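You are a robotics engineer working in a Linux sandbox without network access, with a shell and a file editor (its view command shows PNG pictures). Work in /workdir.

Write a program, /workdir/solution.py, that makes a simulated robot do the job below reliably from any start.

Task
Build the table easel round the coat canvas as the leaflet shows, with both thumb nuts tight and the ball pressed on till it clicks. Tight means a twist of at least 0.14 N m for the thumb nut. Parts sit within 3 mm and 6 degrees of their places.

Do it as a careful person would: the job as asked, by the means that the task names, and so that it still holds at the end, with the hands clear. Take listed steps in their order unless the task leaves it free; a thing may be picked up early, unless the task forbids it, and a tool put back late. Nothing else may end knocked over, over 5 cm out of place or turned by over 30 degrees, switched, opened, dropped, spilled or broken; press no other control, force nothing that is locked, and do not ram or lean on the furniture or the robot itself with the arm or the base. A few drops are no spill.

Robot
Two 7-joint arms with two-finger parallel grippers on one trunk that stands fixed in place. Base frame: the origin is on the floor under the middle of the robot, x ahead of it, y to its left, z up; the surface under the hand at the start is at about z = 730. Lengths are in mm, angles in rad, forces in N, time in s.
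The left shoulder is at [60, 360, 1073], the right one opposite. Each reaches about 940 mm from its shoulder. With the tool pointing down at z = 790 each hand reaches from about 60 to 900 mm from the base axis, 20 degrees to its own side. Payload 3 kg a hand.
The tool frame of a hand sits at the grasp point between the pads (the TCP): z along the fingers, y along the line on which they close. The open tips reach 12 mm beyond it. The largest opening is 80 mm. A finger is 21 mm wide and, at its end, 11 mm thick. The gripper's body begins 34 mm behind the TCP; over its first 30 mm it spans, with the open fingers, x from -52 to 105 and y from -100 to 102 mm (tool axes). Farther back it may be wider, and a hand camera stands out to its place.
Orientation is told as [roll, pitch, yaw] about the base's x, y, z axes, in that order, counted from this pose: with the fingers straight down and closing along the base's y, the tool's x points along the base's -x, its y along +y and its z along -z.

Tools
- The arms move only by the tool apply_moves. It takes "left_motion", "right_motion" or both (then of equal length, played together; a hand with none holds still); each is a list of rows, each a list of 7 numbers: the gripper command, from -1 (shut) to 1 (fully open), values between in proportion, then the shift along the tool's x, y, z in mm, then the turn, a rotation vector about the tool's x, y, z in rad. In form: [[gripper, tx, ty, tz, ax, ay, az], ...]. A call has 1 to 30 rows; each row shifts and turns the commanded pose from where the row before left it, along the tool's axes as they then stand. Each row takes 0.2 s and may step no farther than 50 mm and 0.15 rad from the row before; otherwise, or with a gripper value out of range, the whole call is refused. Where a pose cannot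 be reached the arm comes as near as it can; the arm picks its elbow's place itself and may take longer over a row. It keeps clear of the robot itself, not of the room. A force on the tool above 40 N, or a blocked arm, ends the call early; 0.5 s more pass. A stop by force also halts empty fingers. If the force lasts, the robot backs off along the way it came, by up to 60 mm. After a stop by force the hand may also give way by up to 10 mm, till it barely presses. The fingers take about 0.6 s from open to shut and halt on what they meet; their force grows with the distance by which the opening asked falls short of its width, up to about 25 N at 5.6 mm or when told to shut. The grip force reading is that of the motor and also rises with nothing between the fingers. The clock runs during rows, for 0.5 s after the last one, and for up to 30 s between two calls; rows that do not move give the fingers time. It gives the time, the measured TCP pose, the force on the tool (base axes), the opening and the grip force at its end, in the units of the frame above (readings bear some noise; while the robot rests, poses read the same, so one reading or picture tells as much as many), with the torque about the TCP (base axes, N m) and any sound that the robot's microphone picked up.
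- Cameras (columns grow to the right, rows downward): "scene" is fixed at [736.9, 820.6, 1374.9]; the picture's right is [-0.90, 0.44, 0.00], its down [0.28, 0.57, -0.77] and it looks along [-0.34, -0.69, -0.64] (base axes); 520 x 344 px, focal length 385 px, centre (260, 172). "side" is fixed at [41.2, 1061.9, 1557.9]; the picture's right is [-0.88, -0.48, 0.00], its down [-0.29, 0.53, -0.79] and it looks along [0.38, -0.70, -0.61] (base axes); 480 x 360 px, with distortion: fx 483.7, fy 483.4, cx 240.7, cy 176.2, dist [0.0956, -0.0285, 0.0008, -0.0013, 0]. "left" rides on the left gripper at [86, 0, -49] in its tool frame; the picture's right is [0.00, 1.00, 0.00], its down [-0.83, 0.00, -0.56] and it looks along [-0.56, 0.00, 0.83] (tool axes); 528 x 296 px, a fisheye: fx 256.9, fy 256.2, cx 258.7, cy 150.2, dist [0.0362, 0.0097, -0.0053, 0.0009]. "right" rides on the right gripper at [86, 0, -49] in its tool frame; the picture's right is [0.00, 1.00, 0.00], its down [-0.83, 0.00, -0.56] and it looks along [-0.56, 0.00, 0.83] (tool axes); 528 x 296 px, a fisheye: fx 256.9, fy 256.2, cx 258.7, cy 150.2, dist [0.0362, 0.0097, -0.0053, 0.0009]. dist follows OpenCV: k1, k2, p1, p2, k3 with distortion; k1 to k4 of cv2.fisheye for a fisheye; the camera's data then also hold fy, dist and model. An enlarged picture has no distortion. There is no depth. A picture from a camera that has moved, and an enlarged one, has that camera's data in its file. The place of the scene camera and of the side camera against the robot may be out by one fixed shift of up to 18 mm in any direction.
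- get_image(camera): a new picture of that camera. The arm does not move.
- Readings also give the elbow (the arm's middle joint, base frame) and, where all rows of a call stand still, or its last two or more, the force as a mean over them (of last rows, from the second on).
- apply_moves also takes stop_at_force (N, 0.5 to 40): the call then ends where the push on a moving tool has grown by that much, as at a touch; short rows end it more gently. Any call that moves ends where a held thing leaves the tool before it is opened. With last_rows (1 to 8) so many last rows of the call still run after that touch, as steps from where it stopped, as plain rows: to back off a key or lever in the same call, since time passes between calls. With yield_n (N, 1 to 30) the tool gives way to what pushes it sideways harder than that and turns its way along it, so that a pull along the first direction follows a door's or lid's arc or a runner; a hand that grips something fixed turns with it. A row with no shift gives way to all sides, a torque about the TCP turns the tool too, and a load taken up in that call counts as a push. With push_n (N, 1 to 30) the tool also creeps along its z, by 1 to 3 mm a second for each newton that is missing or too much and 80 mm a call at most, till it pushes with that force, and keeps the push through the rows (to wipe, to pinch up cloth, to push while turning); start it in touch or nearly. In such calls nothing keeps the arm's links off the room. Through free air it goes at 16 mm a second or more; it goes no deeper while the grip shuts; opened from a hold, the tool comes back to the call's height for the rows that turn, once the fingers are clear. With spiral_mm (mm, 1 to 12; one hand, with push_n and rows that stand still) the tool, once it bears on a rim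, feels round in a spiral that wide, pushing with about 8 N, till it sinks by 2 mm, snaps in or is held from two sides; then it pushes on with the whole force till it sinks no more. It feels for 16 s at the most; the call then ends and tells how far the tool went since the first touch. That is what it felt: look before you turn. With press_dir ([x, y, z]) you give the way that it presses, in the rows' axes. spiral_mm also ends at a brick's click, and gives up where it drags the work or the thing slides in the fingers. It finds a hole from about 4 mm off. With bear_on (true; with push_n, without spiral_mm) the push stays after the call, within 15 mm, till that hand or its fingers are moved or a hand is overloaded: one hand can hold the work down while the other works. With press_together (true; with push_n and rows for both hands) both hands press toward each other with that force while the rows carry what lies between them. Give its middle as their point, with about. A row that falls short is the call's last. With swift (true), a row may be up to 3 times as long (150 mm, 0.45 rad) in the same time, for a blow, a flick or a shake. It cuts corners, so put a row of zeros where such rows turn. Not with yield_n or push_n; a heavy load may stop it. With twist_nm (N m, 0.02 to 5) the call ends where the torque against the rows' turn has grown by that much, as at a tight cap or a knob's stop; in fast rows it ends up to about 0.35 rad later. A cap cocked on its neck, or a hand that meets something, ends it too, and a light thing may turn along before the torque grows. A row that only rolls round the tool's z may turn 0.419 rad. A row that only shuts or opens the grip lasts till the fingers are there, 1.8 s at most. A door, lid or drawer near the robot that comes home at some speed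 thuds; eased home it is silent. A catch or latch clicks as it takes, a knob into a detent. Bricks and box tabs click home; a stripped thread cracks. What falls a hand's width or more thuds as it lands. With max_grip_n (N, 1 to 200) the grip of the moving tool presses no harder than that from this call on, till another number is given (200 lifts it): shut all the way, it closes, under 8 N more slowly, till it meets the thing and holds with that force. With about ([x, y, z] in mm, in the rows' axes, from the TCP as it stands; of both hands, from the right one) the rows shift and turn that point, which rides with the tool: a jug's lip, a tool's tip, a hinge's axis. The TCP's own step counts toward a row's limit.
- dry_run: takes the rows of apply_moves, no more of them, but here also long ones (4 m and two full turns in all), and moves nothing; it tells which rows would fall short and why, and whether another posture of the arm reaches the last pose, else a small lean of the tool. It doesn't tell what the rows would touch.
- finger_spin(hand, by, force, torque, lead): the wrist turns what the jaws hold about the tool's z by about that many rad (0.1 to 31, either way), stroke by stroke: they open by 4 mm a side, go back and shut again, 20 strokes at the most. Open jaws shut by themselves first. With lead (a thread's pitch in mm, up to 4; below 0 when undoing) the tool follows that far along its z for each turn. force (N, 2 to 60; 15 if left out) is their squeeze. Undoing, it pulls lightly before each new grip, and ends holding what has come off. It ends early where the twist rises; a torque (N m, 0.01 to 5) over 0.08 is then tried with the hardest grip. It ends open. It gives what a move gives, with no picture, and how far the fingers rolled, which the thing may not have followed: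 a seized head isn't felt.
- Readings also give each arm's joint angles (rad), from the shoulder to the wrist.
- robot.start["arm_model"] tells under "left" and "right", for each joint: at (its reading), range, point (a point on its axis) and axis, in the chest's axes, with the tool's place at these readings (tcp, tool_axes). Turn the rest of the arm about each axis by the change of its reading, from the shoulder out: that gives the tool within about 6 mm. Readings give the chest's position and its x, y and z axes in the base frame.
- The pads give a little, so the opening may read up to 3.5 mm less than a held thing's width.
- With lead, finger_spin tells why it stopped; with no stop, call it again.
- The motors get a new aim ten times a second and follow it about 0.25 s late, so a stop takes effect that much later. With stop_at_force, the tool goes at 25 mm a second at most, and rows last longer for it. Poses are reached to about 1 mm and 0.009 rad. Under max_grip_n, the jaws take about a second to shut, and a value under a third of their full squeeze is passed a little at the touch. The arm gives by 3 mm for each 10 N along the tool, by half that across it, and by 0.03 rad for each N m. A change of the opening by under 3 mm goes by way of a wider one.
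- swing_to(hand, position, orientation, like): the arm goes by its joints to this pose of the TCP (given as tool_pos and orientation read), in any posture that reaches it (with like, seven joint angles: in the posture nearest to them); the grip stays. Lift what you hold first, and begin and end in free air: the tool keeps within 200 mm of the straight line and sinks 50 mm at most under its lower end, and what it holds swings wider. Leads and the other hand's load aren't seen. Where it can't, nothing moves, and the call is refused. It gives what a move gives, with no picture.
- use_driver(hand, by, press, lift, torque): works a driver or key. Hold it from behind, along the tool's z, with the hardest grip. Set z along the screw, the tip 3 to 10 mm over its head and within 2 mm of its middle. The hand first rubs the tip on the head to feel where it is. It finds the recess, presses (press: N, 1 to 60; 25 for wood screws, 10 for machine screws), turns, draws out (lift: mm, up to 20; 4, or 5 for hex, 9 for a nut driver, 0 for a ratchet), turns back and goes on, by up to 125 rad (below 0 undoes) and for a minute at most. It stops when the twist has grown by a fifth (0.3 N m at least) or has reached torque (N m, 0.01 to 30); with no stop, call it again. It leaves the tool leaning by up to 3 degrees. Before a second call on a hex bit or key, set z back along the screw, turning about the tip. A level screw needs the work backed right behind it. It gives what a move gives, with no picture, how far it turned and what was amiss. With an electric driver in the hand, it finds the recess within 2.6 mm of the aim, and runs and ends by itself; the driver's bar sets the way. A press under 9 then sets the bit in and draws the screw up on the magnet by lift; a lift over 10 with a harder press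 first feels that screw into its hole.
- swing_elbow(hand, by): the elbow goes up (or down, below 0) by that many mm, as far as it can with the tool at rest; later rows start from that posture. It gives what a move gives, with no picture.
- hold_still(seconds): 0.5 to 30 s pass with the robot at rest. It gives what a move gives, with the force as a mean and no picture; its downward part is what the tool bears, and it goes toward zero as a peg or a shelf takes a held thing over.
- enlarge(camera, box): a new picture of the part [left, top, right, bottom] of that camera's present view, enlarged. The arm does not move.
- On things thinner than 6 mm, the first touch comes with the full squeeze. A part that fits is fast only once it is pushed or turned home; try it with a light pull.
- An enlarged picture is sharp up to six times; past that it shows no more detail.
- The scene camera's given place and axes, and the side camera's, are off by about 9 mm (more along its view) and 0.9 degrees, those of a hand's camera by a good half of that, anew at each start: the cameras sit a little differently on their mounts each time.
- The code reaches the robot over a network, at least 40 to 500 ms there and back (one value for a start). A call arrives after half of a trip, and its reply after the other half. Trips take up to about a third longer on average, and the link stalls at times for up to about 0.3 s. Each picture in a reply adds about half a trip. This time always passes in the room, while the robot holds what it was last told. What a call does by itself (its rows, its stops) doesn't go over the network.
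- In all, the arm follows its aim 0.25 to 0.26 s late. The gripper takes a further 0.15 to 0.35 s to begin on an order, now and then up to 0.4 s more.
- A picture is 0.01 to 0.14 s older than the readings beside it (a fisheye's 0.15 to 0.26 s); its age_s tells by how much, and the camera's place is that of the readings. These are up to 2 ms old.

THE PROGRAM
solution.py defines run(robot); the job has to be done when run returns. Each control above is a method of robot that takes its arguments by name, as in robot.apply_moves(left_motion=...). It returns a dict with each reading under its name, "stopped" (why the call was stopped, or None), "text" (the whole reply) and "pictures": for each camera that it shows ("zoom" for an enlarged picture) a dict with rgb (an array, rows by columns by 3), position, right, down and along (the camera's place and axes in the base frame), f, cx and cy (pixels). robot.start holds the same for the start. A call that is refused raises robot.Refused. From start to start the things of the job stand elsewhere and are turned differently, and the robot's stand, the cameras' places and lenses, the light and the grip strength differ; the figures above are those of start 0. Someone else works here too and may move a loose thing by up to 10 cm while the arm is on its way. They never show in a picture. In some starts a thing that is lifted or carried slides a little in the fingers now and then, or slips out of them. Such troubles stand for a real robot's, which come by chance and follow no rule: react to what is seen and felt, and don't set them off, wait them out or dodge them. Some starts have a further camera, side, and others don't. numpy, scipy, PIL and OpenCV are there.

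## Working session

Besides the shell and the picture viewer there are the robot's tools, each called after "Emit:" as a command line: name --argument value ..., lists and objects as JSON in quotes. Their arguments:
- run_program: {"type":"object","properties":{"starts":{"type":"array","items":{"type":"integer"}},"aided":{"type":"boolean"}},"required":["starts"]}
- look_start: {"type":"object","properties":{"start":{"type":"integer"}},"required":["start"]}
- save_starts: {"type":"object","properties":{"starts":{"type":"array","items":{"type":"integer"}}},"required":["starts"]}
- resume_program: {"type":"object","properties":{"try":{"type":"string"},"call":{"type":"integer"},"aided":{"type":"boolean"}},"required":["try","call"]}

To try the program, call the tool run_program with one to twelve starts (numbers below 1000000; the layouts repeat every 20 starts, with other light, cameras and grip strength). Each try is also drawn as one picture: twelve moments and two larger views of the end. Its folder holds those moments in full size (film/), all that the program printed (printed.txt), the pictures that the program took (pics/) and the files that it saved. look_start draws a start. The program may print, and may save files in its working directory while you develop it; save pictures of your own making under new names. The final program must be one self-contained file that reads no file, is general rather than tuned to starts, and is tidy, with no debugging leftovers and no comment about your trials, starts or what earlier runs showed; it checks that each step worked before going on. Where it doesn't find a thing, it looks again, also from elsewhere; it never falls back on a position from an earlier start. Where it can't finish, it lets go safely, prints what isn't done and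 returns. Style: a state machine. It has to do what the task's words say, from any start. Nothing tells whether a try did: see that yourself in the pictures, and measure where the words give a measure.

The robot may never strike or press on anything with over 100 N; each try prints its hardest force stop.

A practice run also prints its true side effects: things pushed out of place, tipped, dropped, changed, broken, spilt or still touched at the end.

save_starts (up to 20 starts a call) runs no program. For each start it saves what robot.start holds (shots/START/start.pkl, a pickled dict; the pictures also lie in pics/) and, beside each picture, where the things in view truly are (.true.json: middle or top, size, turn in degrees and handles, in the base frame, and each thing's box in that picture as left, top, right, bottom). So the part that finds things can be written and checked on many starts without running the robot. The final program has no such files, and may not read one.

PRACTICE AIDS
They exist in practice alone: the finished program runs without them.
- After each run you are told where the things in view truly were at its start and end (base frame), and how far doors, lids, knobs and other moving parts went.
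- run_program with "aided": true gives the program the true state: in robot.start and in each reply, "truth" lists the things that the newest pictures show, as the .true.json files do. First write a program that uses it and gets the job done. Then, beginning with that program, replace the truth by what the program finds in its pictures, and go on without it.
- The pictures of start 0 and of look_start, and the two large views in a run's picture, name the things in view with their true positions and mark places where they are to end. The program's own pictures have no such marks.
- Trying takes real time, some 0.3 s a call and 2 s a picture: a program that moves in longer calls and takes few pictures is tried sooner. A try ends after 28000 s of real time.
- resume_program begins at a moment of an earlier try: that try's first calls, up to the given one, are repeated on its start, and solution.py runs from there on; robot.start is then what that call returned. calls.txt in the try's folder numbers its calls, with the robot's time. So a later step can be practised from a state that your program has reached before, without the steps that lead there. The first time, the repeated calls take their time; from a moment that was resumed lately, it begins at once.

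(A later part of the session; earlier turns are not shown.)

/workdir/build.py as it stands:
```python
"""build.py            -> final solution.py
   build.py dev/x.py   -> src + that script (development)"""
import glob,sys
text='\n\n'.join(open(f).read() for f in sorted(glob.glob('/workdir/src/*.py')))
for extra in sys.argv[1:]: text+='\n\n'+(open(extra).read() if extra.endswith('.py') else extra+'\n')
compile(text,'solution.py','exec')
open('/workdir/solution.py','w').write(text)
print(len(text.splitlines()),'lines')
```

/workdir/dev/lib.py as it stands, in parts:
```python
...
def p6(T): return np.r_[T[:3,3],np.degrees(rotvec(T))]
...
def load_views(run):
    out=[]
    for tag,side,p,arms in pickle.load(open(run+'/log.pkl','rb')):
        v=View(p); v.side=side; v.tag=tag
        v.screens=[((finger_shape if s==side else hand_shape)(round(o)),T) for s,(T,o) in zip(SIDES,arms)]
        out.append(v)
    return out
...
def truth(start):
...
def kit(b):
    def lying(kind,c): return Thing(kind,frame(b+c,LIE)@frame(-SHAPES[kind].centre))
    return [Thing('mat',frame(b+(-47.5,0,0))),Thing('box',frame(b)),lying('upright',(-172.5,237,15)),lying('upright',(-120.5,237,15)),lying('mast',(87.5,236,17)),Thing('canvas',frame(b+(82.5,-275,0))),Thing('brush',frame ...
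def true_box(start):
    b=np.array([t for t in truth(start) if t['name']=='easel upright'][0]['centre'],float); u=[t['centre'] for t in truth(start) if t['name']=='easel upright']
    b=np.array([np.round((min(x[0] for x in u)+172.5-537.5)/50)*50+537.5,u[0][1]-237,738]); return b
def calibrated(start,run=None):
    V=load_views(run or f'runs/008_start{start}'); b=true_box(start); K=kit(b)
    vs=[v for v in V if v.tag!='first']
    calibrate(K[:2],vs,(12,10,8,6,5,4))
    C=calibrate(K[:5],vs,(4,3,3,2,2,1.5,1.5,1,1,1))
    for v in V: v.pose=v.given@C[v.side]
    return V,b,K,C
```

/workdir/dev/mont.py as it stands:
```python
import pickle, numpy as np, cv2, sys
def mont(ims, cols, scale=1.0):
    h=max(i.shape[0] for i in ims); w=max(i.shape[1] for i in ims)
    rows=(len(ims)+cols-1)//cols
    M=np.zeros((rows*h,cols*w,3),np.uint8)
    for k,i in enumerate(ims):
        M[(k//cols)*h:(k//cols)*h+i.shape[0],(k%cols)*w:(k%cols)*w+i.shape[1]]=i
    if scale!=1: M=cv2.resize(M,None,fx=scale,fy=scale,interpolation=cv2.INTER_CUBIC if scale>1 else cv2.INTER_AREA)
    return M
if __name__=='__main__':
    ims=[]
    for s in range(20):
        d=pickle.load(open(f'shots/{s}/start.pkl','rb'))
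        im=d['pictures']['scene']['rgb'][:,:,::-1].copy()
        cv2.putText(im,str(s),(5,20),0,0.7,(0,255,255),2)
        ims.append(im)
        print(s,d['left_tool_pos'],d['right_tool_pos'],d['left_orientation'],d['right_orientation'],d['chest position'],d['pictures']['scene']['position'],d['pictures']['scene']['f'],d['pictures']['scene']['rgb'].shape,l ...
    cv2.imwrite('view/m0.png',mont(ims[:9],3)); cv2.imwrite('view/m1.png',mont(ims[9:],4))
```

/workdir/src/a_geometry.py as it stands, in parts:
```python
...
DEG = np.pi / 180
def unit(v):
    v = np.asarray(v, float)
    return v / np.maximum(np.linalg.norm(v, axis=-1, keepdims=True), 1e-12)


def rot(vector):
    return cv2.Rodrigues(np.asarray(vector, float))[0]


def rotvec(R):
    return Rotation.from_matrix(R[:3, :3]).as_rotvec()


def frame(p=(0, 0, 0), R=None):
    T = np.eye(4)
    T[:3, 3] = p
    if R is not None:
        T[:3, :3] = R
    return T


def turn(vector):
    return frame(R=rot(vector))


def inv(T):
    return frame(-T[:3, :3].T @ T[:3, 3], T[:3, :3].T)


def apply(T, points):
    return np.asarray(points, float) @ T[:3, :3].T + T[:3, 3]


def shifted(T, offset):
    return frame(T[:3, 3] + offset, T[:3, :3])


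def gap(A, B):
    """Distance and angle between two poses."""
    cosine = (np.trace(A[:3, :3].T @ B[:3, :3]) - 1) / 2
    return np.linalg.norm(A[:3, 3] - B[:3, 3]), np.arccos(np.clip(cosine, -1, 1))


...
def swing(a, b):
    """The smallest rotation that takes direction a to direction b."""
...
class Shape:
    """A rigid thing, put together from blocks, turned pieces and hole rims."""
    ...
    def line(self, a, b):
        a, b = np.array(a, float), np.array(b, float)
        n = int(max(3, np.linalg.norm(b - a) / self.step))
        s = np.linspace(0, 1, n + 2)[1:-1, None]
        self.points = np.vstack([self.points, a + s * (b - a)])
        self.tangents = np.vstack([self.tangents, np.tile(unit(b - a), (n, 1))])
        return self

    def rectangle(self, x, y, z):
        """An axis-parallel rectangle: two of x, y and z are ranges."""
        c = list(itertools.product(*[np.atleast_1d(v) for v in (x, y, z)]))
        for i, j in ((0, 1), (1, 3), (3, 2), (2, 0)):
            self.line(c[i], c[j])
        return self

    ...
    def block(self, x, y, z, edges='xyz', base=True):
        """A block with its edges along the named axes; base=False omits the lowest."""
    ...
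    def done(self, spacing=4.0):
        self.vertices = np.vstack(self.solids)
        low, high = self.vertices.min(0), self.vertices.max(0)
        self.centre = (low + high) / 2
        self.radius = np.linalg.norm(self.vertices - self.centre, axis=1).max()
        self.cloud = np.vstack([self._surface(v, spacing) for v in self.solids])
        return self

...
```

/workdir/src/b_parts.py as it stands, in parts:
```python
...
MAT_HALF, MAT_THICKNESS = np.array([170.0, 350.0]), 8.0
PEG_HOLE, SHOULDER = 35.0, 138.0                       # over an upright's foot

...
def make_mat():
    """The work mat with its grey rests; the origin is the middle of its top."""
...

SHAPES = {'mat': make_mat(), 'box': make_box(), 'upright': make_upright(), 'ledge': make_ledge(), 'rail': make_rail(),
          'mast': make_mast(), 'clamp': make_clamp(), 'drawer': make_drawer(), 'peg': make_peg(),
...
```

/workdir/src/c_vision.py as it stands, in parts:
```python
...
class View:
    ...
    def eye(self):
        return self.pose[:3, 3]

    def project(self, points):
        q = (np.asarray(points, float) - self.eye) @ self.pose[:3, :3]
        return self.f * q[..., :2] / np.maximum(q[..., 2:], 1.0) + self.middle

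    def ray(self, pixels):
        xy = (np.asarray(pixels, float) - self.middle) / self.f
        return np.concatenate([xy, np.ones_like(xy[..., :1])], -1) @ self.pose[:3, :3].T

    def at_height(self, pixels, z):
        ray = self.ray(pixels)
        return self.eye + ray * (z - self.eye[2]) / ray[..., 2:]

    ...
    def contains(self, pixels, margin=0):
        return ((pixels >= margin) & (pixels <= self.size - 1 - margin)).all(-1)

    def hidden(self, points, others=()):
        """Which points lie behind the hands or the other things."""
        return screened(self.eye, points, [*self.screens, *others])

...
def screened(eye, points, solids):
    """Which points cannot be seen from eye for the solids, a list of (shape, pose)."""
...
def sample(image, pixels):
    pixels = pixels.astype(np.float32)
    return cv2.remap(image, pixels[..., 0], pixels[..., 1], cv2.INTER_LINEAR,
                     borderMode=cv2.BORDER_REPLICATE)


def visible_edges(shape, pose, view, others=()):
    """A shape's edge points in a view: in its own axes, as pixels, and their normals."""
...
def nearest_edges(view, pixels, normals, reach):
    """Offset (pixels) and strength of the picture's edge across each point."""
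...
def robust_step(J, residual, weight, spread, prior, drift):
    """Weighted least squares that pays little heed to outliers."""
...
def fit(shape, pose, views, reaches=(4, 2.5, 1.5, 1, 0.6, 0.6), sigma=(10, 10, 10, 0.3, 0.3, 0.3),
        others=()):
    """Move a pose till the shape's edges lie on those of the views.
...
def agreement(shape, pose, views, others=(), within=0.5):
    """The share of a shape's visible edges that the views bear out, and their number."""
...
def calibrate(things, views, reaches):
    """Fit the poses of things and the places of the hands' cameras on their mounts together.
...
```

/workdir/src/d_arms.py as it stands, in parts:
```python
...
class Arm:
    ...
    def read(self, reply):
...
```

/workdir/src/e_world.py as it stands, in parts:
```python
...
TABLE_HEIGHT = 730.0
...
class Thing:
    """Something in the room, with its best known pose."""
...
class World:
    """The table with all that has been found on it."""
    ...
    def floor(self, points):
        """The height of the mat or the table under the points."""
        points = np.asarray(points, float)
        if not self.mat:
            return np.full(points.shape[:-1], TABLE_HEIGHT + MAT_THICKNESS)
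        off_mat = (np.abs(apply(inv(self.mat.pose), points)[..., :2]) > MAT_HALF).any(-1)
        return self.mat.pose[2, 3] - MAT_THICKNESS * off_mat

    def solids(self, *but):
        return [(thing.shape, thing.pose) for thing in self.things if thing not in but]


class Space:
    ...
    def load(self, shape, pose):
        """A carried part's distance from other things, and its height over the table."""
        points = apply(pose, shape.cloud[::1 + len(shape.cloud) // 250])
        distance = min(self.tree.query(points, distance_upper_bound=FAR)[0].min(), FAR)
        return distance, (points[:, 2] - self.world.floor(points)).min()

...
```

View /workdir/view/b.png

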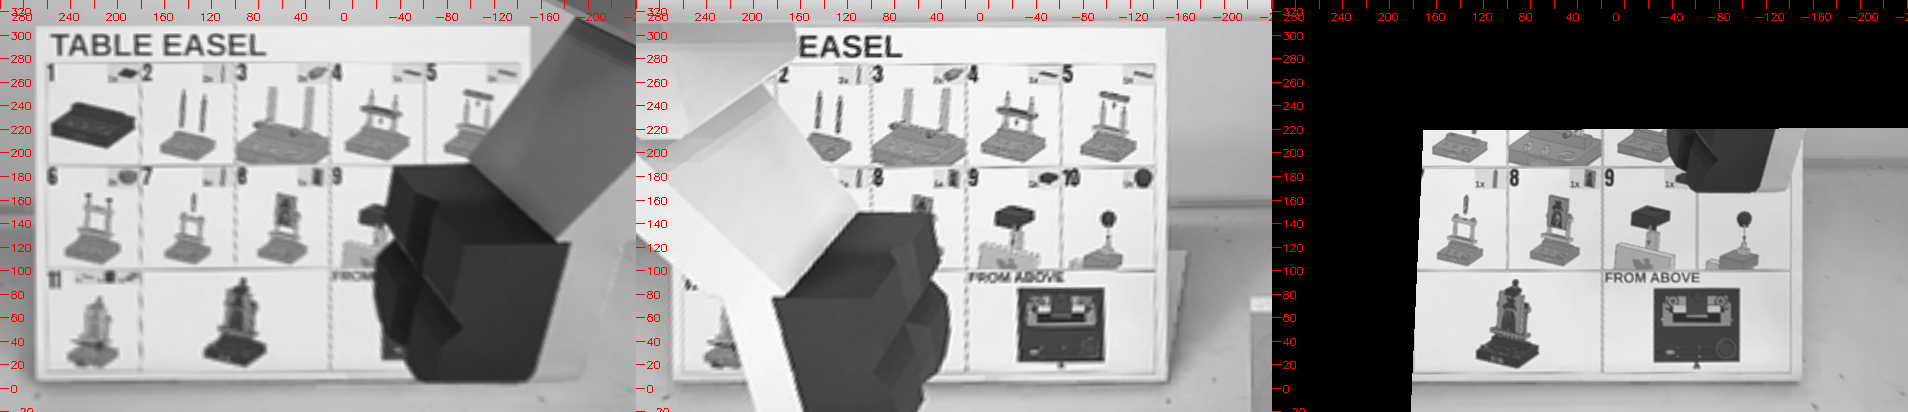

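```bash
cd /workdir && python3 - <<'E'
s=open('src/b_parts.py').read()
s=s.replace("SHAPES = {'mat': make_mat(), ",'''def make_leaflet():
    """The leaflet on its stand; the origin is on the table, under the middle of its lower edge."""
    page = Shape(10.0).block((0, 4), (-210, 210), (6, 306), edges='').rectangle(0, (-210, 210), (6, 306))
    for z in (14.5, 102, 189, 276.5):
        page.line((0, -201, z), (0, 201, z))
    for y, z in ((-201.5, 14.5), (-121, 102), (-40.3, 14.5), (40.3, 102), (121, 14.5), (201.5, 14.5)):
        page.line((0, y, z), (0, y, 276.5))
    page.step = 3.0
    page.rectangle(0, (-158, -83), (23, 85))
    return Shape().add(page, PAGE).block((0, 190), (-210, 210), (0, 4), edges='').done(9.0)


def make_room():
    """The walls and the shelf round the table, in the mat's axes."""
    s = Shape().block((TABLE[1][0], TABLE[1][0] + 1), (TABLE[0][1], TABLE[1][1]), (0, 700), edges='')
    s.block((-400, TABLE[1][0]), (TABLE[0][1] - 1, TABLE[0][1]), (0, 700), edges='')
    return s.block((80, TABLE[1][0]), (TABLE[1][1] + 10, TABLE[1][1] + 200), (0, 700), edges='').done(30.0)


SHAPES = {'mat': make_mat(), 'leaflet': make_leaflet(), 'room': make_room(),
          ''')
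s=s.replace("PEG_HOLE, SHOULDER =","TABLE = np.array([(-210.0, -915.0), (490.0, 435.0)])   # its corners, from the middle of the mat\nPAGE = turn(30 * DEG * Y)                              # how the leaflet leans\nPEG_HOLE, SHOULDER =")
open('src/b_parts.py','w').write(s)
s=open('src/e_world.py').read()
s=s.replace('''    def solids(self, *but):''','''    def on_table(self, points):
        local = apply(inv(self.mat.pose), points)[..., :2]
        return ((local > TABLE[0] + 2) & (local < TABLE[1] - 2)).all(-1)

    def add(self, kind, pose):
        self.things.append(Thing(kind, pose))
        return self.things[-1]

    def solids(self, *but):''')
open('src/e_world.py','w').write(s)
E
cat > src/f_search.py <<'E'
# ---------------------------------------------------------------------------
# Finding things: by colour and outline first, then by their edges
# ---------------------------------------------------------------------------

MATERIAL = {'box': 'walnut', 'upright': 'beech', 'ledge': 'beech', 'rail': 'beech', 'mast': 'beech',
            'drawer': 'beech', 'clamp': 'walnut', 'ball': 'walnut', 'peg': 'brass', 'nut': 'brass',
            'pot': 'blue', 'brush': 'red'}
# Hue range (degrees in the plane of log red/green and log green/blue) and least saturation.
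HUES = {'beech': (28, 78, 0.09), 'walnut': (2, 52, 0.10), 'brass': (60, 135, 0.17), 'blue': (195, 275, 0.13),
        'red': (-25, 60, 0.15)}
MAT_TINT = np.array([-0.30, 0.03, -0.78])      # the mat against the table: two hues and brightness
# The directions, in its own axes, that may point up when a part lies about.
RESTS = {'box': [Z], 'upright': [X, Y], 'ledge': [Z, -Z, X, -X], 'rail': [Z, -Z, X], 'mast': [X, Y],
         'drawer': [Z, -Z, Y, -Y], 'clamp': [Z - 0.14 * X, 0.15 * X - Z, X, -X, Y, -Y],
         'ball': [Z, -Z, X, X + Z, X - Z], 'peg': [Z, -Z, X], 'nut': [Z, -Z, X, X + Z],
         'pot': [Z, -Z, X, 2 * Z + X], 'brush': [Z]}
ROUND = {'peg': Z, 'nut': Z, 'ball': Z, 'pot': Z, 'brush': Y}
GRID = 2.0


def ramp(values, low, high):
    return np.clip((values - low) / (high - low), 0, 1)


def tints(view):
    log = np.log(cv2.GaussianBlur(view.rgb.astype(np.float32), (0, 0), 0.8) + 6)
    return np.dstack([log[..., 0] - log[..., 1], log[..., 1] - log[..., 2], log.mean(2)])


def pixel_grid(view, step=1):
    return np.dstack(np.meshgrid(*[np.arange(0, n, step) for n in view.size])).astype(float)


def paint(view, mask, shape, pose, corner=(0, 0)):
    """Mark a shape's outline in a mask whose first pixel is the view's pixel `corner`."""
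    for vertices in shape.solids:
        world = apply(pose, vertices)
        if ((world - view.eye) @ view.pose[:3, 2] > 2).any():
            pixels = np.clip(view.project(world) - corner, -2e4, 2e4)
            cv2.fillConvexPoly(mask, cv2.convexHull(np.round(8 * pixels).astype(np.int32)), 1, shift=3)
    return mask


class Colours:
    """How much each pixel of a view looks like each material, where it may show a loose part."""

    def __init__(self, world, view, known):
        self.view = view
        ground = view.at_height(pixel_grid(view, 4), world.mat.pose[2, 3] - MAT_THICKNESS)
        table = world.on_table(ground) & ((ground - view.eye) @ view.pose[:3, 2] > 0)
        self.free = cv2.resize(table.astype(np.uint8), tuple(view.size), interpolation=cv2.INTER_NEAREST)
        for shape, pose in (*view.screens, *known):
            self.set_aside(shape, pose)
        tint = tints(view)
        on_mat = world.floor(ground) > ground[..., 2] + 1
        whites = (tint[::4, ::4] - on_mat[..., None] * MAT_TINT)[self.free[::4, ::4] > 0]
        white = np.median(whites, 0) if len(whites) > 50 else np.array([0.15, 0.12, 5.1])
        for width in (0.15, 0.08, 0.05, 0.05):
            weight = np.exp(-0.5 * (((whites - white) / (width, width, 0.5)) ** 2).sum(1))
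            white = (weight @ whites + 1e-3 * white) / (weight.sum() + 1e-3)
        tint -= white
        self.hue, self.depth = np.arctan2(tint[..., 1], tint[..., 0]) / DEG, np.hypot(tint[..., 0], tint[..., 1])
        self.light = tint[..., 2].copy()
        self.maps = {}

    def set_aside(self, shape, pose):
        taken = paint(self.view, np.zeros_like(self.free), shape, pose)
        self.free &= 1 - cv2.dilate(taken, np.ones((5, 5), np.uint8))

    def like(self, material):
        if material not in self.maps:
            low, high, least = HUES[material]
            off = np.abs((self.hue - (low + high) / 2 + 180) % 360 - 180) - (high - low) / 2
            likely = ramp(off, 6, -6) * ramp(self.depth, 0.6 * least, 1.4 * least)
            if material == 'walnut':
                likely *= ramp(self.light, 0.0, -0.25)
            self.maps[material] = likely.astype(np.float32)
        return self.maps[material]

    def cover(self, kind, pose):
        """Area and colour share (mm^2) within a part's outline, and in a band round it."""
        view, shape = self.view, SHAPES[kind]
        scale = view.scale(apply(pose, shape.centre))
        band, pixels = int(max(3, 4 * scale)), view.project(apply(pose, shape.vertices))
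        low = np.clip(pixels.min(0) - band - 2, 0, view.size).astype(int)
        high = np.clip(pixels.max(0) + band + 3, 0, view.size).astype(int)
        if (high <= low).any():
            return np.zeros(4)
        window = np.s_[low[1]:high[1], low[0]:high[0]]
        free, likely = self.free[window] > 0, self.like(MATERIAL[kind])[window]
        outside = 1 - paint(view, np.zeros(free.shape, np.uint8), shape, pose, low)
        away = cv2.distanceTransform(outside, cv2.DIST_L2, 3)
        inside, round_it = free & (away == 0), free & (away > 1.1) & (away <= band + 1)
        return np.array([inside.sum(), likely[inside].sum(), round_it.sum(), likely[round_it].sum()]) / scale ** 2


def colour_match(kind, pose, colours):
    """Near 1 where the part's colour fills its outline and ends there."""
    area, filled, band, spilt = sum(c.cover(kind, pose) for c in colours)
    return filled / (area + 30) - spilt / (band + 30)


def plan_view(colours, material, points):
    """How much the material shows at a sheet of points, over all views."""
    total, weights = 0, 0.05
    for c in colours:
        pixels = c.view.project(points)
        steep = unit(c.view.eye - points[::4, ::4])[..., 2].astype(np.float32)
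        weight = sample(c.free, pixels) * c.view.contains(pixels) * cv2.resize(steep ** 4, points.shape[1::-1])
        total, weights = total + weight * sample(c.like(material), pixels), weights + weight
    return (total / weights).astype(np.float32)


@functools.lru_cache(maxsize=None)
def footprints(kind):
    """For each way a part can lie: its pose over its middle, that middle's height, and a template."""
    shape, found = SHAPES[kind], []
    middle = shape.cloud.mean(0)
    half = int((shape.radius + 14) / GRID)
    for rest, up in enumerate(RESTS[kind]):
        upright = kind in ROUND and abs(unit(up) @ ROUND[kind]) > 0.99
        for yaw in np.linspace(0, 2 * np.pi, 1 if upright else 36 if shape.radius > 45 else 12, endpoint=False):
            pose = frame(R=rot(yaw * Z) @ swing(up, Z)) @ frame(-middle)
            mask = np.zeros((2 * half + 1,) * 2, np.uint8)
            for vertices in shape.solids:
                corners = np.round(8 * (apply(pose, vertices)[:, 1::-1] / GRID + half)).astype(np.int32)
                cv2.fillConvexPoly(mask, cv2.convexHull(corners), 1, shift=3)
            band = cv2.dilate(mask, np.ones((9, 9), np.uint8)) - cv2.dilate(mask, np.ones((3, 3), np.uint8))
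            template = (mask / mask.sum() - band / band.sum()).astype(np.float32)
            found.append((rest, pose, -apply(pose, shape.vertices)[:, 2].min(), template))
    return found


def guesses(world, kind, colours, middle, half, places):
    """Likely poses of a part within a rectangle, in lists that share one place."""
    axes = [np.arange(m - h, m + h, GRID) for m, h in zip(middle, half)]
    ground = np.dstack([*np.meshgrid(*axes, indexing='ij'), np.zeros((len(axes[0]), len(axes[1])))])
    ground[..., 2] = cv2.dilate(world.floor(ground), np.ones((7, 7), np.uint8))
    sheets, peaks = {}, []
    for rest, pose, height, template in footprints(kind):
        level = 4 * round(height / 4)
        if level not in sheets:
            sheets[level] = plan_view(colours, MATERIAL[kind], ground + level * Z)
        scores = cv2.filter2D(sheets[level], -1, template, borderType=cv2.BORDER_CONSTANT)
        for _ in range(places):
            i, j = np.unravel_index(scores.argmax(), scores.shape)
            peaks.append((scores[i, j], rest, shifted(pose, ground[i, j] + height * Z)))
            scores[max(i - 9, 0):i + 10, max(j - 9, 0):j + 10] = -1
    found, shape = [], SHAPES[kind]
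    for score, rest, pose in sorted(peaks, key=lambda peak: -peak[0]):
        here = apply(pose, shape.centre)
        place = next((p for p in found if np.linalg.norm((p[0] - here)[:2]) < max(18, 0.4 * shape.radius)), None)
        if not place and len(found) < places and score > 0.25:
            found.append((here, score, [(rest, pose)]))
        elif place and score > 0.65 * place[1]:
            alike = [other for r, other in place[2] if r == rest]
            if len(alike) < 4 and all(gap(other, pose)[1] > 1.0 for other in alike):
                place[2].append((rest, pose))
    return [[pose for _, pose in poses] for _, _, poses in found]


def best_views(views, point, count):
    """The views that show a point largest."""
    seen = [view for view in views if view.contains(view.project(point), 10) and not view.hidden(point[None])[0]]
    return sorted(seen, key=lambda view: -view.scale(point))[:count]


def identify(world, kind, poses, colours, others):
    """Fit each guess of how a part lies; gives the best one's score and pose."""
    shape, rated = SHAPES[kind], []
    views = best_views([c.view for c in colours], apply(poses[0], shape.centre), 4)
    others = [(s, T) for s, T in others
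              if any(screened(view.eye, apply(poses[0], shape.vertices), [(s, T)]).any() for view in views)]

    def rating(pose):
        share, count = agreement(shape, pose, views, others)
        points = apply(pose, shape.cloud)
        lift = (points[:, 2] - world.floor(points)).min()
        return share + colour_match(kind, pose, colours) - 0.05 * max(-lift - 2, lift - 10, 0), share * count

    for reaches, keep in (((6, 4, 3, 2, 1.5), 4), ((2, 1.5, 1, 0.7, 0.7), 1)):
        poses = [fit(shape, pose, views, reaches, (6, 6, 5, 0.2, 0.2, 0.25), others) for pose in poses]
        scores, supports = np.array([rating(pose) for pose in poses]).T
        order = np.argsort(-scores - 0.6 * supports / (supports.max() + 1))[:keep]
        poses, rated = [poses[i] for i in order], scores[order]
    return rated[0] / 2, poses[0]


def find_parts(world, kinds, views, known, middle, half):
    """Look for parts of the listed kinds within a rectangle; gives (kind, pose) of those found.

    known lists the solids that are accounted for. Large parts are settled first.
    """
    known, found = list(known), []
    colours = [Colours(world, view, known) for view in views]
    for group in (('box',), ('drawer', 'ledge'), ('rail', 'upright'), ('mast', 'clamp', 'pot'),
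                  ('brush',), ('nut', 'peg', 'ball')):
        wanted, rated = [kind for kind in kinds if kind in group], []
        for kind in set(wanted):
            places = 1 + sum(MATERIAL[other] == MATERIAL[kind] for other in wanted)
            for poses in guesses(world, kind, colours, middle, half, places):
                rated.append((*identify(world, kind, poses, colours, known), kind))
        for score, pose, kind in sorted(rated, key=lambda entry: -entry[0]):
            if kind in wanted and score > 0.5 and colour_match(kind, pose, colours) > 0.35:
                wanted.remove(kind)
                found.append((kind, pose, score))
                known.append((SHAPES[kind], pose))
                for c in colours:
                    c.set_aside(SHAPES[kind], pose)
    return found


def find_mat(views):
    """The pose of the one large green rectangle on the table, or None."""
    step = 6.0
    axes = np.arange(0, 1300, step), np.arange(-900, 900, step)
    ground = np.dstack([*np.meshgrid(*axes, indexing='ij'), np.full((len(axes[0]), len(axes[1])), TABLE_HEIGHT)])
    total, weights = 0, 0.01
    for view in views:
        pixels = view.project(ground)
        free = np.zeros(view.rgb.shape[:2], np.uint8)
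        for shape, pose in view.screens:
            paint(view, free, shape, pose)
        weight = view.contains(pixels) * (1.0 - sample(free, pixels))
        tint = sample(tints(view), pixels)
        tint -= np.median(tint[weight > 0], 0)
        total, weights = total + weight * ramp(tint[..., 0], -0.12, -0.24) * (tint[..., 2] < 0), weights + weight
    green, best = (total / weights).astype(np.float32), (0.3, None)
    square = np.dstack(np.meshgrid(*[np.arange(-72, 73) * step] * 2, indexing='ij'))
    for yaw in np.arange(-88, 90, 2) * DEG:
        out = (np.abs(square @ rot(yaw * Z)[:2, :2]) - MAT_HALF).max(2)
        inner, outer = (out < 0) & (out > -25), (out > 0) & (out < 25)
        scores = cv2.filter2D(green, -1, (inner / inner.sum() - outer / outer.sum()).astype(np.float32))
        if scores.max() > best[0]:
            place = ground[np.unravel_index(scores.argmax(), scores.shape)]
            best = scores.max(), frame(place + MAT_THICKNESS * Z, rot(yaw * Z))
    return best[1]


def face_points(x, *patches):
    """Points on an upright face, for patches given as (y values, z values)."""
    return np.array([(x, y, z) for ys, zs in patches for y in ys for z in zs], float)


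# The dark and the blank places of the two printed things.
PRINTS = {
    'leaflet': (apply(PAGE, face_points(0, ((-148, -120, -92), (30, 55, 78)), ((142, 160, 178), (220,)),
                                        ((22, 40, 55), (32,)), ((40,), (55, 70)), ((-80,), (147,)))),
                apply(PAGE, face_points(0, ((-170, -70), (30, 55, 78)), ((142, 160, 178), (197, 250)),
                                        ((0, 80), (32, 70)), ((-108, -52), (147,))))),
    'canvas': (face_points(-8, ((-16, 0, 16), (25, 45, 62)), ((-9, 9), (92, 104))),
               face_points(-8, ((-43, 43), (25, 50, 75, 130)), ((-28, 28), (135,))))}


def find_print(kind, views, around, reach, others=()):
    """The pose of a printed thing that stands within reach (x, y, yaw) of a pose, and its edges' score."""
    dark, blank = PRINTS[kind]
    signs = np.r_[np.full(len(dark), -1 / len(dark)), np.full(len(blank), 1 / len(blank))]
    shifts = np.array(list(itertools.product(*[np.arange(-r, r + 1, 6.0) for r in reach[:2]], [0])))
    lights = [cv2.GaussianBlur(tints(view)[..., 2], (0, 0), 2.0) for view in views]
    rated = []
    for yaw in np.arange(-reach[2], reach[2] + 1, 3) * DEG:
        points = apply(around, shifts[:, None] + np.vstack([dark, blank]) @ rot(yaw * Z).T)
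        scores = 0
        for view, light in zip(views, lights):
            pixels = view.project(points)
            seen, values = view.contains(pixels), sample(light, pixels)
            mean = (values * seen).sum(1, keepdims=True) / (seen.sum(1, keepdims=True) + 1e-6)
            scores = scores + (np.clip(values - mean, -0.4, 0.4) * seen) @ signs
        rated.append((scores.max(), around @ frame(shifts[scores.argmax()], rot(yaw * Z))))
    shape, fitted = SHAPES[kind], []
    for _, pose in sorted(rated, key=lambda entry: -entry[0])[:3]:
        pose = fit(shape, pose, views, (8, 6, 4, 3, 2, 1.5, 1), (10, 10, 1, 0.002, 0.002, 0.1), others)
        fitted.append((agreement(shape, pose, views, others, 1.0)[0], pose))
    return max(fitted, key=lambda entry: entry[0])
E
cat > dev/t_search.py <<'E'
exec(open('/workdir/dev/lib.py').read())
cv2.setNumThreads(1)
NAMES={'upright':'easel upright','ledge':'easel ledge','rail':'head rail','mast':'easel mast','drawer':'pencil drawer','clamp':'canvas clamp','ball':'ball finial','peg':'brass peg','nut':'thumb nut','pot':'blue water pot','brush':'short red brush','box':'easel box','canvas':'coat canvas'}
ims=[]
for s in map(int,sys.argv[1:]):
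    V=load_views(f'runs/008_start{s}'); b=true_box(s); t0=time.time()
    w=World(); M=find_mat([v for v in V if v.tag=='first']); w.mat=w.add('mat',M); out=f'{s}: mat {p6(M)[[0,1,5]]-(b[0]-47.5,b[1],0)}'
    S=[v for v in V if v.tag=='survey']
    C=calibrate([w.mat],S,(16,12,10,8,6,4,3,2))
    for v in V: v.pose=v.given@C[v.side]
    out+=f' {p6(w.mat.pose)[[0,1,2,5]]-(b[0]-47.5,b[1],738,0)} {time.time()-t0:.0f}s'
    A=[v for v in V if v.tag!='box']
    sc,P=find_print('leaflet',A,w.mat.pose@frame((240,0,-8)),(72,150,21)); w.add('leaflet',P); out+=f' leaf {sc:.2f} {p6(inv(w.mat.pose)@P)[[0,1,5]].round()}'
    sc,P=find_print('canvas',A,w.mat.pose@frame((130,-275,0)),(6,6,0)); w.add('canvas',P); out+=f' canvas {sc:.2f} {time.time()-t0:.0f}s'
    mid=apply(w.mat.pose,(60,-90,0)); half=(290,540)
    for k,P,sc in find_parts(w,['box'],S,w.solids(w.mat),mid,half): box=w.add(k,P); out+=f' box {sc:.2f} {p6(P)-np.r_[b,0,0,0]}'
    box.pose=frame(box.pose[:3,3],rot(rotvec(box.pose)*Z))
    S=[v for v in V if v.tag!='first']
    C=calibrate([w.mat,box],S,(8,6,5,4,3,2,2,1.5))
    print(out,f'{time.time()-t0:.0f}s'); out='   '
    kinds=['upright','upright','ledge','rail','mast','drawer','clamp','ball','peg','peg','nut','nut','pot','brush']
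    for k,P,sc in find_parts(w,kinds,S,w.solids(w.mat),mid,half):
        th=w.add(k,P); kinds.remove(k)
        t=min([t for t in truth(s) if t['name']==NAMES[k]],key=lambda t:np.linalg.norm(t['centre']-th.centre))
        ax=Y if k=='brush' else Z; tilt=np.degrees(np.arccos((P[:3,:3]@ax)[2])); e=np.linalg.norm(t['centre']-th.centre)
        out+=f' {k} {sc:.2f}'+(f' [ERR {e:.0f}mm tilt {tilt:.0f}/{t["tilt"]}]' if e>2.5 or abs(tilt-t['tilt'])>6 else '')
    print(out,'MISSING',kinds,f'{time.time()-t0:.0f}s')
E
python3 dev/t_search.py 0 1 2 & python3 dev/t_search.py 3 4 5 > /tmp/b.txt; wait; cat /tmp/b.txt
```

```text
0: mat [0. 6. 0.] [-0.16 -0.36 -1.73  0.17] 3s leaf 0.74 [195.  69.   1.] canvas 0.73 5s box 0.79 [ 0.37 -0.02 -0.63  0.1  -0.21  0.06] 10s
    ledge 0.88 drawer 0.85 upright 0.84 rail 0.82 [ERR 2mm tilt 11/0] upright 0.72 mast 0.91 clamp 0.83 pot 0.61 [ERR 3mm tilt 7/0] brush 0.77 nut 0.87 [ERR 3mm tilt 3/0] peg 0.81 peg 0.79 [ERR 3mm tilt 6/0] nut 0.76 ball 0.73 [ERR 1mm tilt 136/0] MISSING [] 57s
1: mat [0. 2. 0.] [-3.37 -0.28 -1.03  0.05] 2s leaf 0.85 [216.  59.  -1.] canvas 0.80 4s box 0.85 [-3.08 -0.42 -0.29 -0.06  0.24  0.08] 9s
    ledge 0.92 drawer 0.91 rail 0.94 upright 0.89 upright 0.84 mast 0.92 clamp 0.85 pot 0.83 brush 0.76 nut 0.93 nut 0.90 peg 0.86 peg 0.85 ball 0.79 MISSING [] 47s
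2: mat [2. 2. 0.] [-5.93 -0.5  -4.71  0.1 ] 2s leaf 0.72 [191. -26.  -2.] canvas 0.74 3s box 0.81 [-5.51 -0.39 -3.46  0.06 -0.06  0.07] 7s
    drawer 0.92 ledge 0.91 rail 0.91 upright 0.89 upright 0.75 mast 0.92 clamp 0.87 pot 0.76 brush 0.78 nut 0.92 peg 0.86 peg 0.85 [ERR 2mm tilt 71/90] nut 0.81 ball 0.76 [ERR 2mm tilt 146/0] MISSING [] 39s
3: mat [  4. -10.   0.] [ 0.84 -6.39 -5.64  0.14] 2s leaf 0.84 [221.  36.  -4.] canvas 0.79 4s box 0.83 [ 1.39 -5.63 -4.84  0.01  0.15  0.08] 11s
    ledge 0.91 drawer 0.83 rail 0.92 upright 0.90 upright 0.83 mast 0.93 clamp 0.91 pot 0.74 brush 0.81 nut 0.91 peg 0.86 nut 0.86 peg 0.84 ball 0.82 MISSING [] 57s
4: mat [8. 4. 0.] [ 1.85 -0.68 -2.29 -0.05] 2s leaf 0.70 [222.  68.  -1.] canvas 0.75 4s box 0.80 [ 2.14 -0.46 -0.96  0.12  0.02 -0.06] 9s
    drawer 0.84 ledge 0.83 [ERR 3mm tilt 1/0] upright 0.80 upright 0.79 rail 0.77 clamp 0.86 mast 0.78 [ERR 4mm tilt 90/90] pot 0.69 [ERR 4mm tilt 3/0] brush 0.74 nut 0.88 [ERR 3mm tilt 6/0] nut 0.80 peg 0.79 [ERR 5mm tilt 1/0] ball 0.76 [ERR 4mm tilt 143/0] peg 0.74 MISSING [] 48s
5: mat [12. -6.  0.] [ 4.13 -3.91 -7.51  0.04] 2s leaf 0.81 [222.  13.   5.] canvas 0.77 3s box 0.82 [ 5.07 -2.57 -7.19 -0.15 -0.15 -0.12] 7s
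    ledge 0.89 drawer 0.89 rail 0.90 upright 0.89 upright 0.81 mast 0.92 clamp 0.81 pot 0.74 brush 0.77 nut 0.83 [ERR 5mm tilt 5/0] peg 0.82 peg 0.81 nut 0.80 [ERR 2mm tilt 84/90] ball 0.72 [ERR 2mm tilt 138/0] MISSING [] 40s
```

```bash
cd /workdir
python3 -m cProfile -s tottime dev/t_search.py 6 2>&1 | head -28 | cut -c1-170
```

```text
6: mat [ 2. -2.  0.] [ 0.08 -0.63  2.13  0.06] 2s leaf 0.75 [224. -25.  -4.] canvas 0.73 4s box 0.82 [0.95 0.16 2.53 0.05 0.12 0.01] 10s
    drawer 0.92 ledge 0.84 upright 0.83 upright 0.78 rail 0.76 [ERR 3mm tilt 2/0] clamp 0.87 mast 0.70 [ERR 2mm tilt 82/90] pot 0.70 brush 0.78 peg 0.73 [ERR 5mm tilt 106
         8783751 function calls (8769116 primitive calls) in 63.447 seconds

   Ordered by: internal time

   ncalls  tottime  percall  cumtime  percall filename:lineno(function)
      877   21.689    0.025   21.689    0.025 {filter2D}
    36592    7.056    0.000    7.097    0.000 c_vision.py:29(project)
   295082    5.291    0.000    5.291    0.000 {method 'reduce' of 'numpy.ufunc' objects}
    12092    2.948    0.000    5.270    0.000 a_geometry.py:171(blocks)
    22524    2.868    0.000    2.868    0.000 {remap}
     8248    2.001    0.000    5.801    0.001 a_geometry.py:185(_contour)
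     7100    1.477    0.000    4.894    0.001 c_vision.py:102(nearest_edges)
   101797    0.948    0.000    0.993    0.000 a_geometry.py:47(apply)
    15752    0.871    0.000    2.298    0.000 c_vision.py:45(contains)
   129792    0.834    0.000    1.887    0.000 _linalg.py:2623(norm)
      152    0.744    0.005    0.744    0.005 {method 'argsort' of 'numpy.ndarray' objects}
   105124    0.702    0.000    0.954    0.000 _shape_base_impl.py:628(column_stack)
      102    0.659    0.006    0.661    0.006 _shape_base_impl.py:676(dstack)
    28400    0.524    0.000    1.875    0.000 c_vision.py:109(<genexpr>)
     7236    0.516    0.000   15.505    0.002 c_vision.py:87(visible_edges)
    31584    0.501    0.000    0.674    0.000 _index_tricks_impl.py:344(__getitem__)
     8336    0.497    0.000    3.418    0.000 c_vision.py:61(screened)
    71323    0.462    0.000    0.462    0.000 {method 'astype' of 'numpy.ndarray' objects}
     3090    0.437    0.000    0.574    0.000 f_search.py:70(like)
       28    0.421    0.015   10.885    0.389 f_search.py:103(plan_view)
     1524    0.385    0.000    0.603    0.000 c_vision.py:132(robust_step)
```

```bash
cd /workdir && python3 - <<'E'
s=open('src/f_search.py').read()
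s=s.replace("GRID = 2.0\n","")
s=s.replace('''@functools.lru_cache(maxsize=None)
def footprints(kind):''','''def grid_step(kind):
    return 4.0 if SHAPES[kind].radius > 45 else 2.5


@functools.lru_cache(maxsize=None)
def footprints(kind):''')
s=s.replace('''    shape, found = SHAPES[kind], []
    middle = shape.cloud.mean(0)
    half = int((shape.radius + 14) / GRID)''','''    shape, step, found = SHAPES[kind], grid_step(kind), []
    middle = shape.cloud.mean(0)
    half = int((shape.radius + 14) / step)''')
s=s.replace("[:, 1::-1] / GRID + half","[:, 1::-1] / step + half")
s=s.replace("band = cv2.dilate(mask, np.ones((9, 9), np.uint8)) - cv2.dilate(mask, np.ones((3, 3), np.uint8))","band = cv2.dilate(mask, np.ones((3, 3), np.uint8), iterations=int(8 / step)) - mask")
s=s.replace("np.arange(m - h, m + h, GRID)","np.arange(m - h, m + h, grid_step(kind))")
s=s.replace("np.ones((7, 7), np.uint8))\n    sheets","np.ones((5, 5), np.uint8))\n    sheets")
s=s.replace("scores[max(i - 9, 0):i + 10, max(j - 9, 0):j + 10] = -1","scores[max(i - 7, 0):i + 8, max(j - 7, 0):j + 8] = -1")
s=s.replace('''        pixels = c.view.project(points)
        steep =''','''        pixels = c.view.project_sheet(points)
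        steep =''')
open('src/f_search.py','w').write(s)
s=open('src/c_vision.py').read()
s=s.replace('''    def ray(self''','''    def project_sheet(self, points):
        """The same for an array of rows and columns, but faster."""
        K = np.array([[self.f, 0, self.middle[0]], [0, self.f, self.middle[1]], [0, 0, 1]])
        q = cv2.transform(points.astype(np.float32), K @ inv(self.pose)[:3])
        return q[..., :2] / np.maximum(q[..., 2:], 1)

    def ray(self''')
s=s.replace('''        return ((pixels >= margin) & (pixels <= self.size - 1 - margin)).all(-1)''','''        inside = (pixels >= margin) & (pixels <= self.size - 1 - margin)
        return inside[..., 0] & inside[..., 1]''')
open('src/c_vision.py','w').write(s)
s=open('src/f_search.py').read()
s=s.replace("pixels = view.project(ground)","pixels = view.project_sheet(ground)").replace("            pixels = view.project(points)\n            seen,","            pixels = view.project_sheet(points)\n            seen,")
open('src/f_search.py','w').write(s)
s=open('dev/t_search.py').read()
s=s.replace("C=calibrate([w.mat,box],S,(8,6,5,4,3,2,2,1.5))","C=calibrate([w.mat,box],S,(10,10,8,8,6,6,5,5,4,4,3,3,2,2,1.5))")
s+='''
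    def report():
        E=np.array([min([np.array(t['centre'])-th.centre for t in truth(s) if t['name']==NAMES[th.kind]],key=np.linalg.norm) for th in w.things if th.kind in NAMES])
        print('    mean',np.median(E,0),'sd',1.48*np.median(np.abs(E-np.median(E,0)),0),p6(C['left']).round(1),p6(C['right']).round(1),f'{time.time()-t0:.0f}s')
    report()
    G=[t for t in w.things if t.kind in('mat','box','upright','ledge','rail','mast','drawer','clamp','nut')]
    C=calibrate(G,S,(3,2,2,1.5,1,1)); report()
    C=calibrate(G[1:],S,(1,1,1,1)); report()
'''
open('dev/t_search.py','w').write(s)
E
python3 dev/t_search.py 0 4 7 & python3 dev/t_search.py 6 8 > /tmp/b.txt; wait; cat /tmp/b.txt
```

```text
0: mat [0. 6. 0.] [-0.16 -0.36 -1.73  0.17] 3s leaf 0.74 [195.  69.   1.] canvas 0.73 5s box 0.79 [ 0.37 -0.02 -0.62  0.09 -0.21  0.06] 13s
    ledge 0.88 drawer 0.86 upright 0.85 rail 0.83 [ERR 2mm tilt 9/0] upright 0.72 mast 0.91 clamp 0.83 pot 0.66 [ERR 4mm tilt 2/0] brush 0.76 nut 0.88 [ERR 3mm tilt 3/0] peg 0.81 peg 0.79 [ERR 3mm tilt 6/0] ball 0.77 [ERR 1mm tilt 11/0] nut 0.76 MISSING [] 40s
    mean [-0.6   0.41 -0.05] sd [0.46 0.43 0.98] [-2.   2.7 -1.3 -0.2 -0.2  0.1] [ 1.6 -1.5 -0.3  0.1 -0.5  0.2] 40s
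    mean [-0.37  0.56 -0.07] sd [0.64 0.3  1.35] [-2.3  3.  -1.5 -0.1 -0.2  0.1] [ 1.3 -1.6 -0.1  0.1 -0.5  0.2] 49s
    mean [-0.37  0.54 -0.08] sd [0.64 0.23 1.37] [-2.3  3.  -1.5 -0.1 -0.2  0.1] [ 1.3 -1.6 -0.2  0.1 -0.5  0.2] 51s
4: mat [8. 4. 0.] [ 1.85 -0.68 -2.29 -0.05] 2s leaf 0.70 [222.  68.  -1.] canvas 0.75 4s box 0.80 [ 2.14 -0.46 -0.96  0.12  0.01 -0.07] 10s
    drawer 0.84 ledge 0.83 [ERR 3mm tilt 1/0] upright 0.82 upright 0.80 rail 0.77 clamp 0.86 mast 0.78 [ERR 4mm tilt 90/90] pot 0.66 [ERR 4mm tilt 1/0] brush 0.74 nut 0.87 [ERR 3mm tilt 8/0] ball 0.82 [ERR 2mm tilt 30/0] nut 0.81 peg 0.77 peg 0.74 MISSING [] 40s
    mean [0.37 0.4  1.44] sd [0.85 0.78 2.26] [-0.5 -7.4  3.1  0.2 -0.  -0.1] [ 1.9 -1.4  2.7  0.1 -0.4 -0.2] 40s
    mean [0.28 0.18 1.48] sd [0.76 0.53 2.3 ] [-0.3 -7.7  3.6  0.1 -0.   0. ] [ 1.7 -1.2  2.7  0.2 -0.3 -0.1] 46s
    mean [0.22 0.1  1.47] sd [0.84 0.57 2.48] [-0.3 -7.8  3.6  0.1 -0.   0. ] [ 1.6 -1.   2.7  0.2 -0.3 -0.1] 49s
7: mat [8. 2. 0.] [-1.49  1.95 -1.4  -0.04] 2s leaf 0.64 [222.  25. -10.] canvas 0.74 4s box 0.79 [-1.08  1.75 -0.55 -0.1  -0.06 -0.1 ] 9s
    drawer 0.86 ledge 0.83 upright 0.67 upright 0.62 [ERR 8mm tilt 90/90] pot 0.83 [ERR 1mm tilt 177/0] clamp 0.81 mast 0.73 brush 0.68 [ERR 3mm tilt 91/90] nut 0.90 [ERR 2mm tilt 9/0] nut 0.86 [ERR 2mm tilt 12/0] ball 0.81 [ERR 1mm tilt 32/0] peg 0.72 [ERR 4mm tilt 3/0] peg 0.56 [ERR 2mm tilt 171/0] MISSING ['rail'] 36s
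    mean [0.62 0.23 0.67] sd [1.25 1.11 1.83] [-0.1  0.1 -0.5  0.4  0.2  0.4] [-3.6 -0.4  7.9  0.2  0.2  0.2] 36s
    mean [0.68 0.35 0.71] sd [0.86 0.54 2.  ] [-0.5  0.3 -0.3  0.4  0.2  0.5] [-4.  -0.6  8.3  0.2  0.2  0.2] 38s
    mean [0.71 0.35 0.79] sd [0.87 0.44 2.18] [-0.6  0.1 -0.1  0.4  0.2  0.5] [-4.  -0.7  8.4  0.2  0.2  0.3] 40s
6: mat [ 2. -2.  0.] [ 0.08 -0.63  2.13  0.06] 2s leaf 0.75 [224. -25.  -4.] canvas 0.73 4s box 0.82 [0.95 0.16 2.53 0.05 0.12 0.01] 11s
    drawer 0.92 ledge 0.84 upright 0.85 upright 0.78 rail 0.75 [ERR 3mm tilt 2/0] clamp 0.87 mast 0.70 [ERR 2mm tilt 82/90] pot 0.69 brush 0.78 peg 0.73 [ERR 5mm tilt 106/90] ball 0.73 nut 0.71 [ERR 0mm tilt 13/0] peg 0.66 [ERR 3mm tilt 93/90] nut 0.64 [ERR 5mm tilt 145/0] MISSING [] 40s
    mean [ 0.44  0.87 -0.57] sd [1.14 0.67 1.47] [ 0.7  2.7  6.2  0.5 -0.2  0.6] [-0.1 -3.6 -2.6  0.2  0.3  0.4] 40s
    mean [ 0.33  0.87 -0.53] sd [1.24 0.75 1.29] [ 1.   2.8  6.6  0.5 -0.3  0.6] [ 0.2 -4.  -2.8  0.1  0.3  0.4] 46s
    mean [ 0.41  0.87 -0.72] sd [1.17 0.8  1.36] [ 0.6  2.5  5.9  0.5 -0.2  0.6] [-0.1 -3.9 -3.3  0.1  0.3  0.3] 51s
8: mat [ 2. -2.  0.] [-2.09 -0.02 -2.26  0.28] 2s leaf 0.80 [195.  22.  -2.] canvas 0.79 3s box 0.83 [-1.68  0.27 -1.28 -0.03  0.1   0.24] 10s
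    drawer 0.89 ledge 0.87 rail 0.89 upright 0.78 upright 0.75 mast 0.87 clamp 0.80 pot 0.79 brush 0.80 nut 0.88 peg 0.85 peg 0.79 ball 0.76 [ERR 2mm tilt 141/0] nut 0.70 [ERR 2mm tilt 19/0] MISSING [] 39s
    mean [ 0.65 -0.35  0.97] sd [0.72 0.39 1.06] [-2.5 -2.1 -1.3  0.1  0.4  0.2] [ 0.7  2.2  0.6  0.1 -0.1 -0.2] 39s
    mean [ 0.74 -0.15  0.78] sd [0.54 0.33 0.93] [-2.6 -1.9 -1.2  0.1  0.4  0.1] [ 0.6  2.2  0.9  0.1 -0.  -0.2] 45s
    mean [ 0.74 -0.15  0.82] sd [0.56 0.36 0.78] [-2.6 -1.9 -1.2  0.1  0.4  0.1] [ 0.6  2.2  0.8  0.1 -0.  -0.2] 49s
```

```bash
cd /workdir && python3 - <<'E'
exec(open('dev/lib.py').read())
for s in (7,4,1):
    V,b,K,C=calibrated(s); K=kit(b)
    print(s,open(f'runs/008_start{s}/calls.txt').read().split('\n')[10:16])
    for i,v in enumerate(V):
        if v.tag=='first': continue
        sh=Shape()
        for k in K: sh.add(k.shape,k.pose)
        sh.vertices=np.vstack(sh.solids); sh.centre=b; sh.radius=600
        sh.planes=[p for p,so in zip(sh.planes,sh.solids) if np.ptp(so,axis=0).min()>13]
        p,px,n=visible_edges(sh,np.eye(4),v)
        if len(p)<60: continue
        # 2-D similarity residual
        A=np.column_stack([n,(n*(px-264)).sum(1)/264,(n*(px-264)[:,::-1]*(-1,1)).sum(1)/264]); st=np.zeros(4)
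        for r in (8,5,3,2,2):
            q=px+st[:2]+st[2]*(px-264)/264+st[3]*(px-264)[:,::-1]*(-1,1)/264
            o,w=nearest_edges(v,q,n,r); st+=robust_step(A,o,w,r*.35,np.eye(4)*.01,np.zeros(4))
        print('  ',i,v.side[0],v.tag[:3],(st/v.scale(p.mean(0))).round(1),end=';')
    print()
E
python3 - <<'E'
import json,glob
for f in sorted(glob.glob('/workdir/runs/008_start7/pics/*zoom*.json'))[4:7]: print(json.load(open(f)))
E
```

```text
7 ['11 14.1 s apply_moves', '12 15.7 s apply_moves', '13 15.7 s enlarge', '14 15.8 s enlarge', '15 18.9 s apply_moves', '16 18.9 s enlarge']
   4 l sur [0.2 0.7 0.1 1. ];   5 l sur [-0.1  0.3 -0.1  0.4];   6 l sur [-0.5 -1.2 -0.1  0.6];   7 l sur [-0.5 -0.6 -0.1  0.2];   8 l box [-1.2 -1.5 -0.   0.3];   9 l box [ 0.  -0.2 -0.5 -0.4];   10 l box [-1.4  1.1 -0.4  0.3];   11 l box [-0.2  0.3 -0.1  0.1];   12 r sur [ 1.6 -2.2 -0.5  1.9];   13 r sur [0.5 0.1 0.6 0.4];   15 r sur [-1.4 -0.  -0.1  0.4];   16 r sur [ 0.6 -1.2 -1.6  0.6];   17 r sur [-0.6 -0.3 -0.1  0.6];   18 r box [ 0.2  0.1 -0.2  0.4];   19 r box [-0.5 -0.3  0.1 -0.1];   20 r box [-0.8 -2.1  0.7 -0.2];   21 r box [-0.3  1.2  0.   1.3];
4 ['11 14.6 s apply_moves', '12 16.1 s apply_moves', '13 16.3 s enlarge', '14 16.6 s enlarge', '15 19.1 s apply_moves', '16 19.4 s enlarge']
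   4 l sur [ 0.8  0.3 -1.   0.9];   5 l sur [-1.1  0.3 -0.5  0.3];   6 l sur [ 1.1 -1.4 -1.5  0.5];   7 l sur [-1.2 -0.8 -0.1  0.2];   8 l box [-0.8 -0.4 -0.3  0.4];   9 l box [-1.1 -0.1 -0.3 -0.3];   10 l box [-0.2 -1.  -0.7 -0.1];   11 l box [-0.  -0.1 -0.2  0.1];   12 r sur [ 3.4 -1.5 -1.3  1.4];   13 r sur [-1.2  0.3 -0.8  0.1];   15 r sur [-1.6 -1.1 -0.2 -0. ];   16 r sur [ 2.2 -0.8 -2.3 -0. ];   17 r sur [-0.5 -0.2 -0.2  0.4];   18 r box [-0.1 -0.4 -0.2  0.5];   19 r box [-0.1 -1.1 -0.6 -0.1];   20 r box [ 0.6 -0.7 -0.7 -0.2];   21 r box [-0.5  0.2 -0.5  0.4];
1 ['11 16.6 s apply_moves', '12 18.6 s apply_moves', '13 18.8 s enlarge', '14 19.1 s enlarge', '15 21.6 s apply_moves', '16 21.9 s enlarge']
   4 l sur [-0.1  0.7 -0.1 -0.1];   5 l sur [-0.2 -0.2  0.3 -0.5];   6 l sur [ 0.1 -0.2 -1.2  0.2];   7 l sur [ 0.1 -0.5 -0.1 -0.7];   8 l box [-0.1  0.5 -0.2 -0.4];   9 l box [-0.1  0.3  0.1 -0.5];   10 l box [-0.3  0.6 -0.4 -0. ];   11 l box [-0.5  0.1  0.  -0.1];   12 r sur [ 0.1 -0.7  0.2  1.2];   13 r sur [-0.4  0.7 -0.2 -0.5];   15 r sur [-0.2 -0.1  0.3  0.1];   16 r sur [ 1.4  1.6 -1.4 -1.1];   17 r sur [ 0.   0.2 -0.2  0.3];   18 r box [-0.5  0.3 -0.3 -0.7];   19 r box [ 0.2  0.6  0.  -0.4];   20 r box [ 1.4  1.2 -0.4  0.4];   21 r box [-0.   0.2  0.1 -0.4];
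{'position': [417.3, 359.2, 1196.5], 'right': [0.0013, 1.0, -0.0074], 'down': [0.8895, 0.0022, 0.4569], 'along': [0.4569, -0.0071, -0.8895], 'f': 394.0, 'cx': 486.2, 'cy': 341.4, 'age_s': 0.219}
{'position': [417.4, 359.2, 1196.1], 'right': [0.001, 1.0, -0.0069], 'down': [0.8895, 0.0022, 0.457], 'along': [0.457, -0.0065, -0.8895], 'f': 386.9, 'cx': 33.0, 'cy': 341.3, 'age_s': 0.196}
{'position': [646.6, 250.5, 1196.6], 'right': [-0.0004, 1.0, -0.0001], 'down': [0.8868, 0.0003, 0.4624], 'along': [0.4624, 0.0001, -0.8868], 'f': 389.4, 'cx': 491.7, 'cy': 341.3, 'age_s': 0.194}
```

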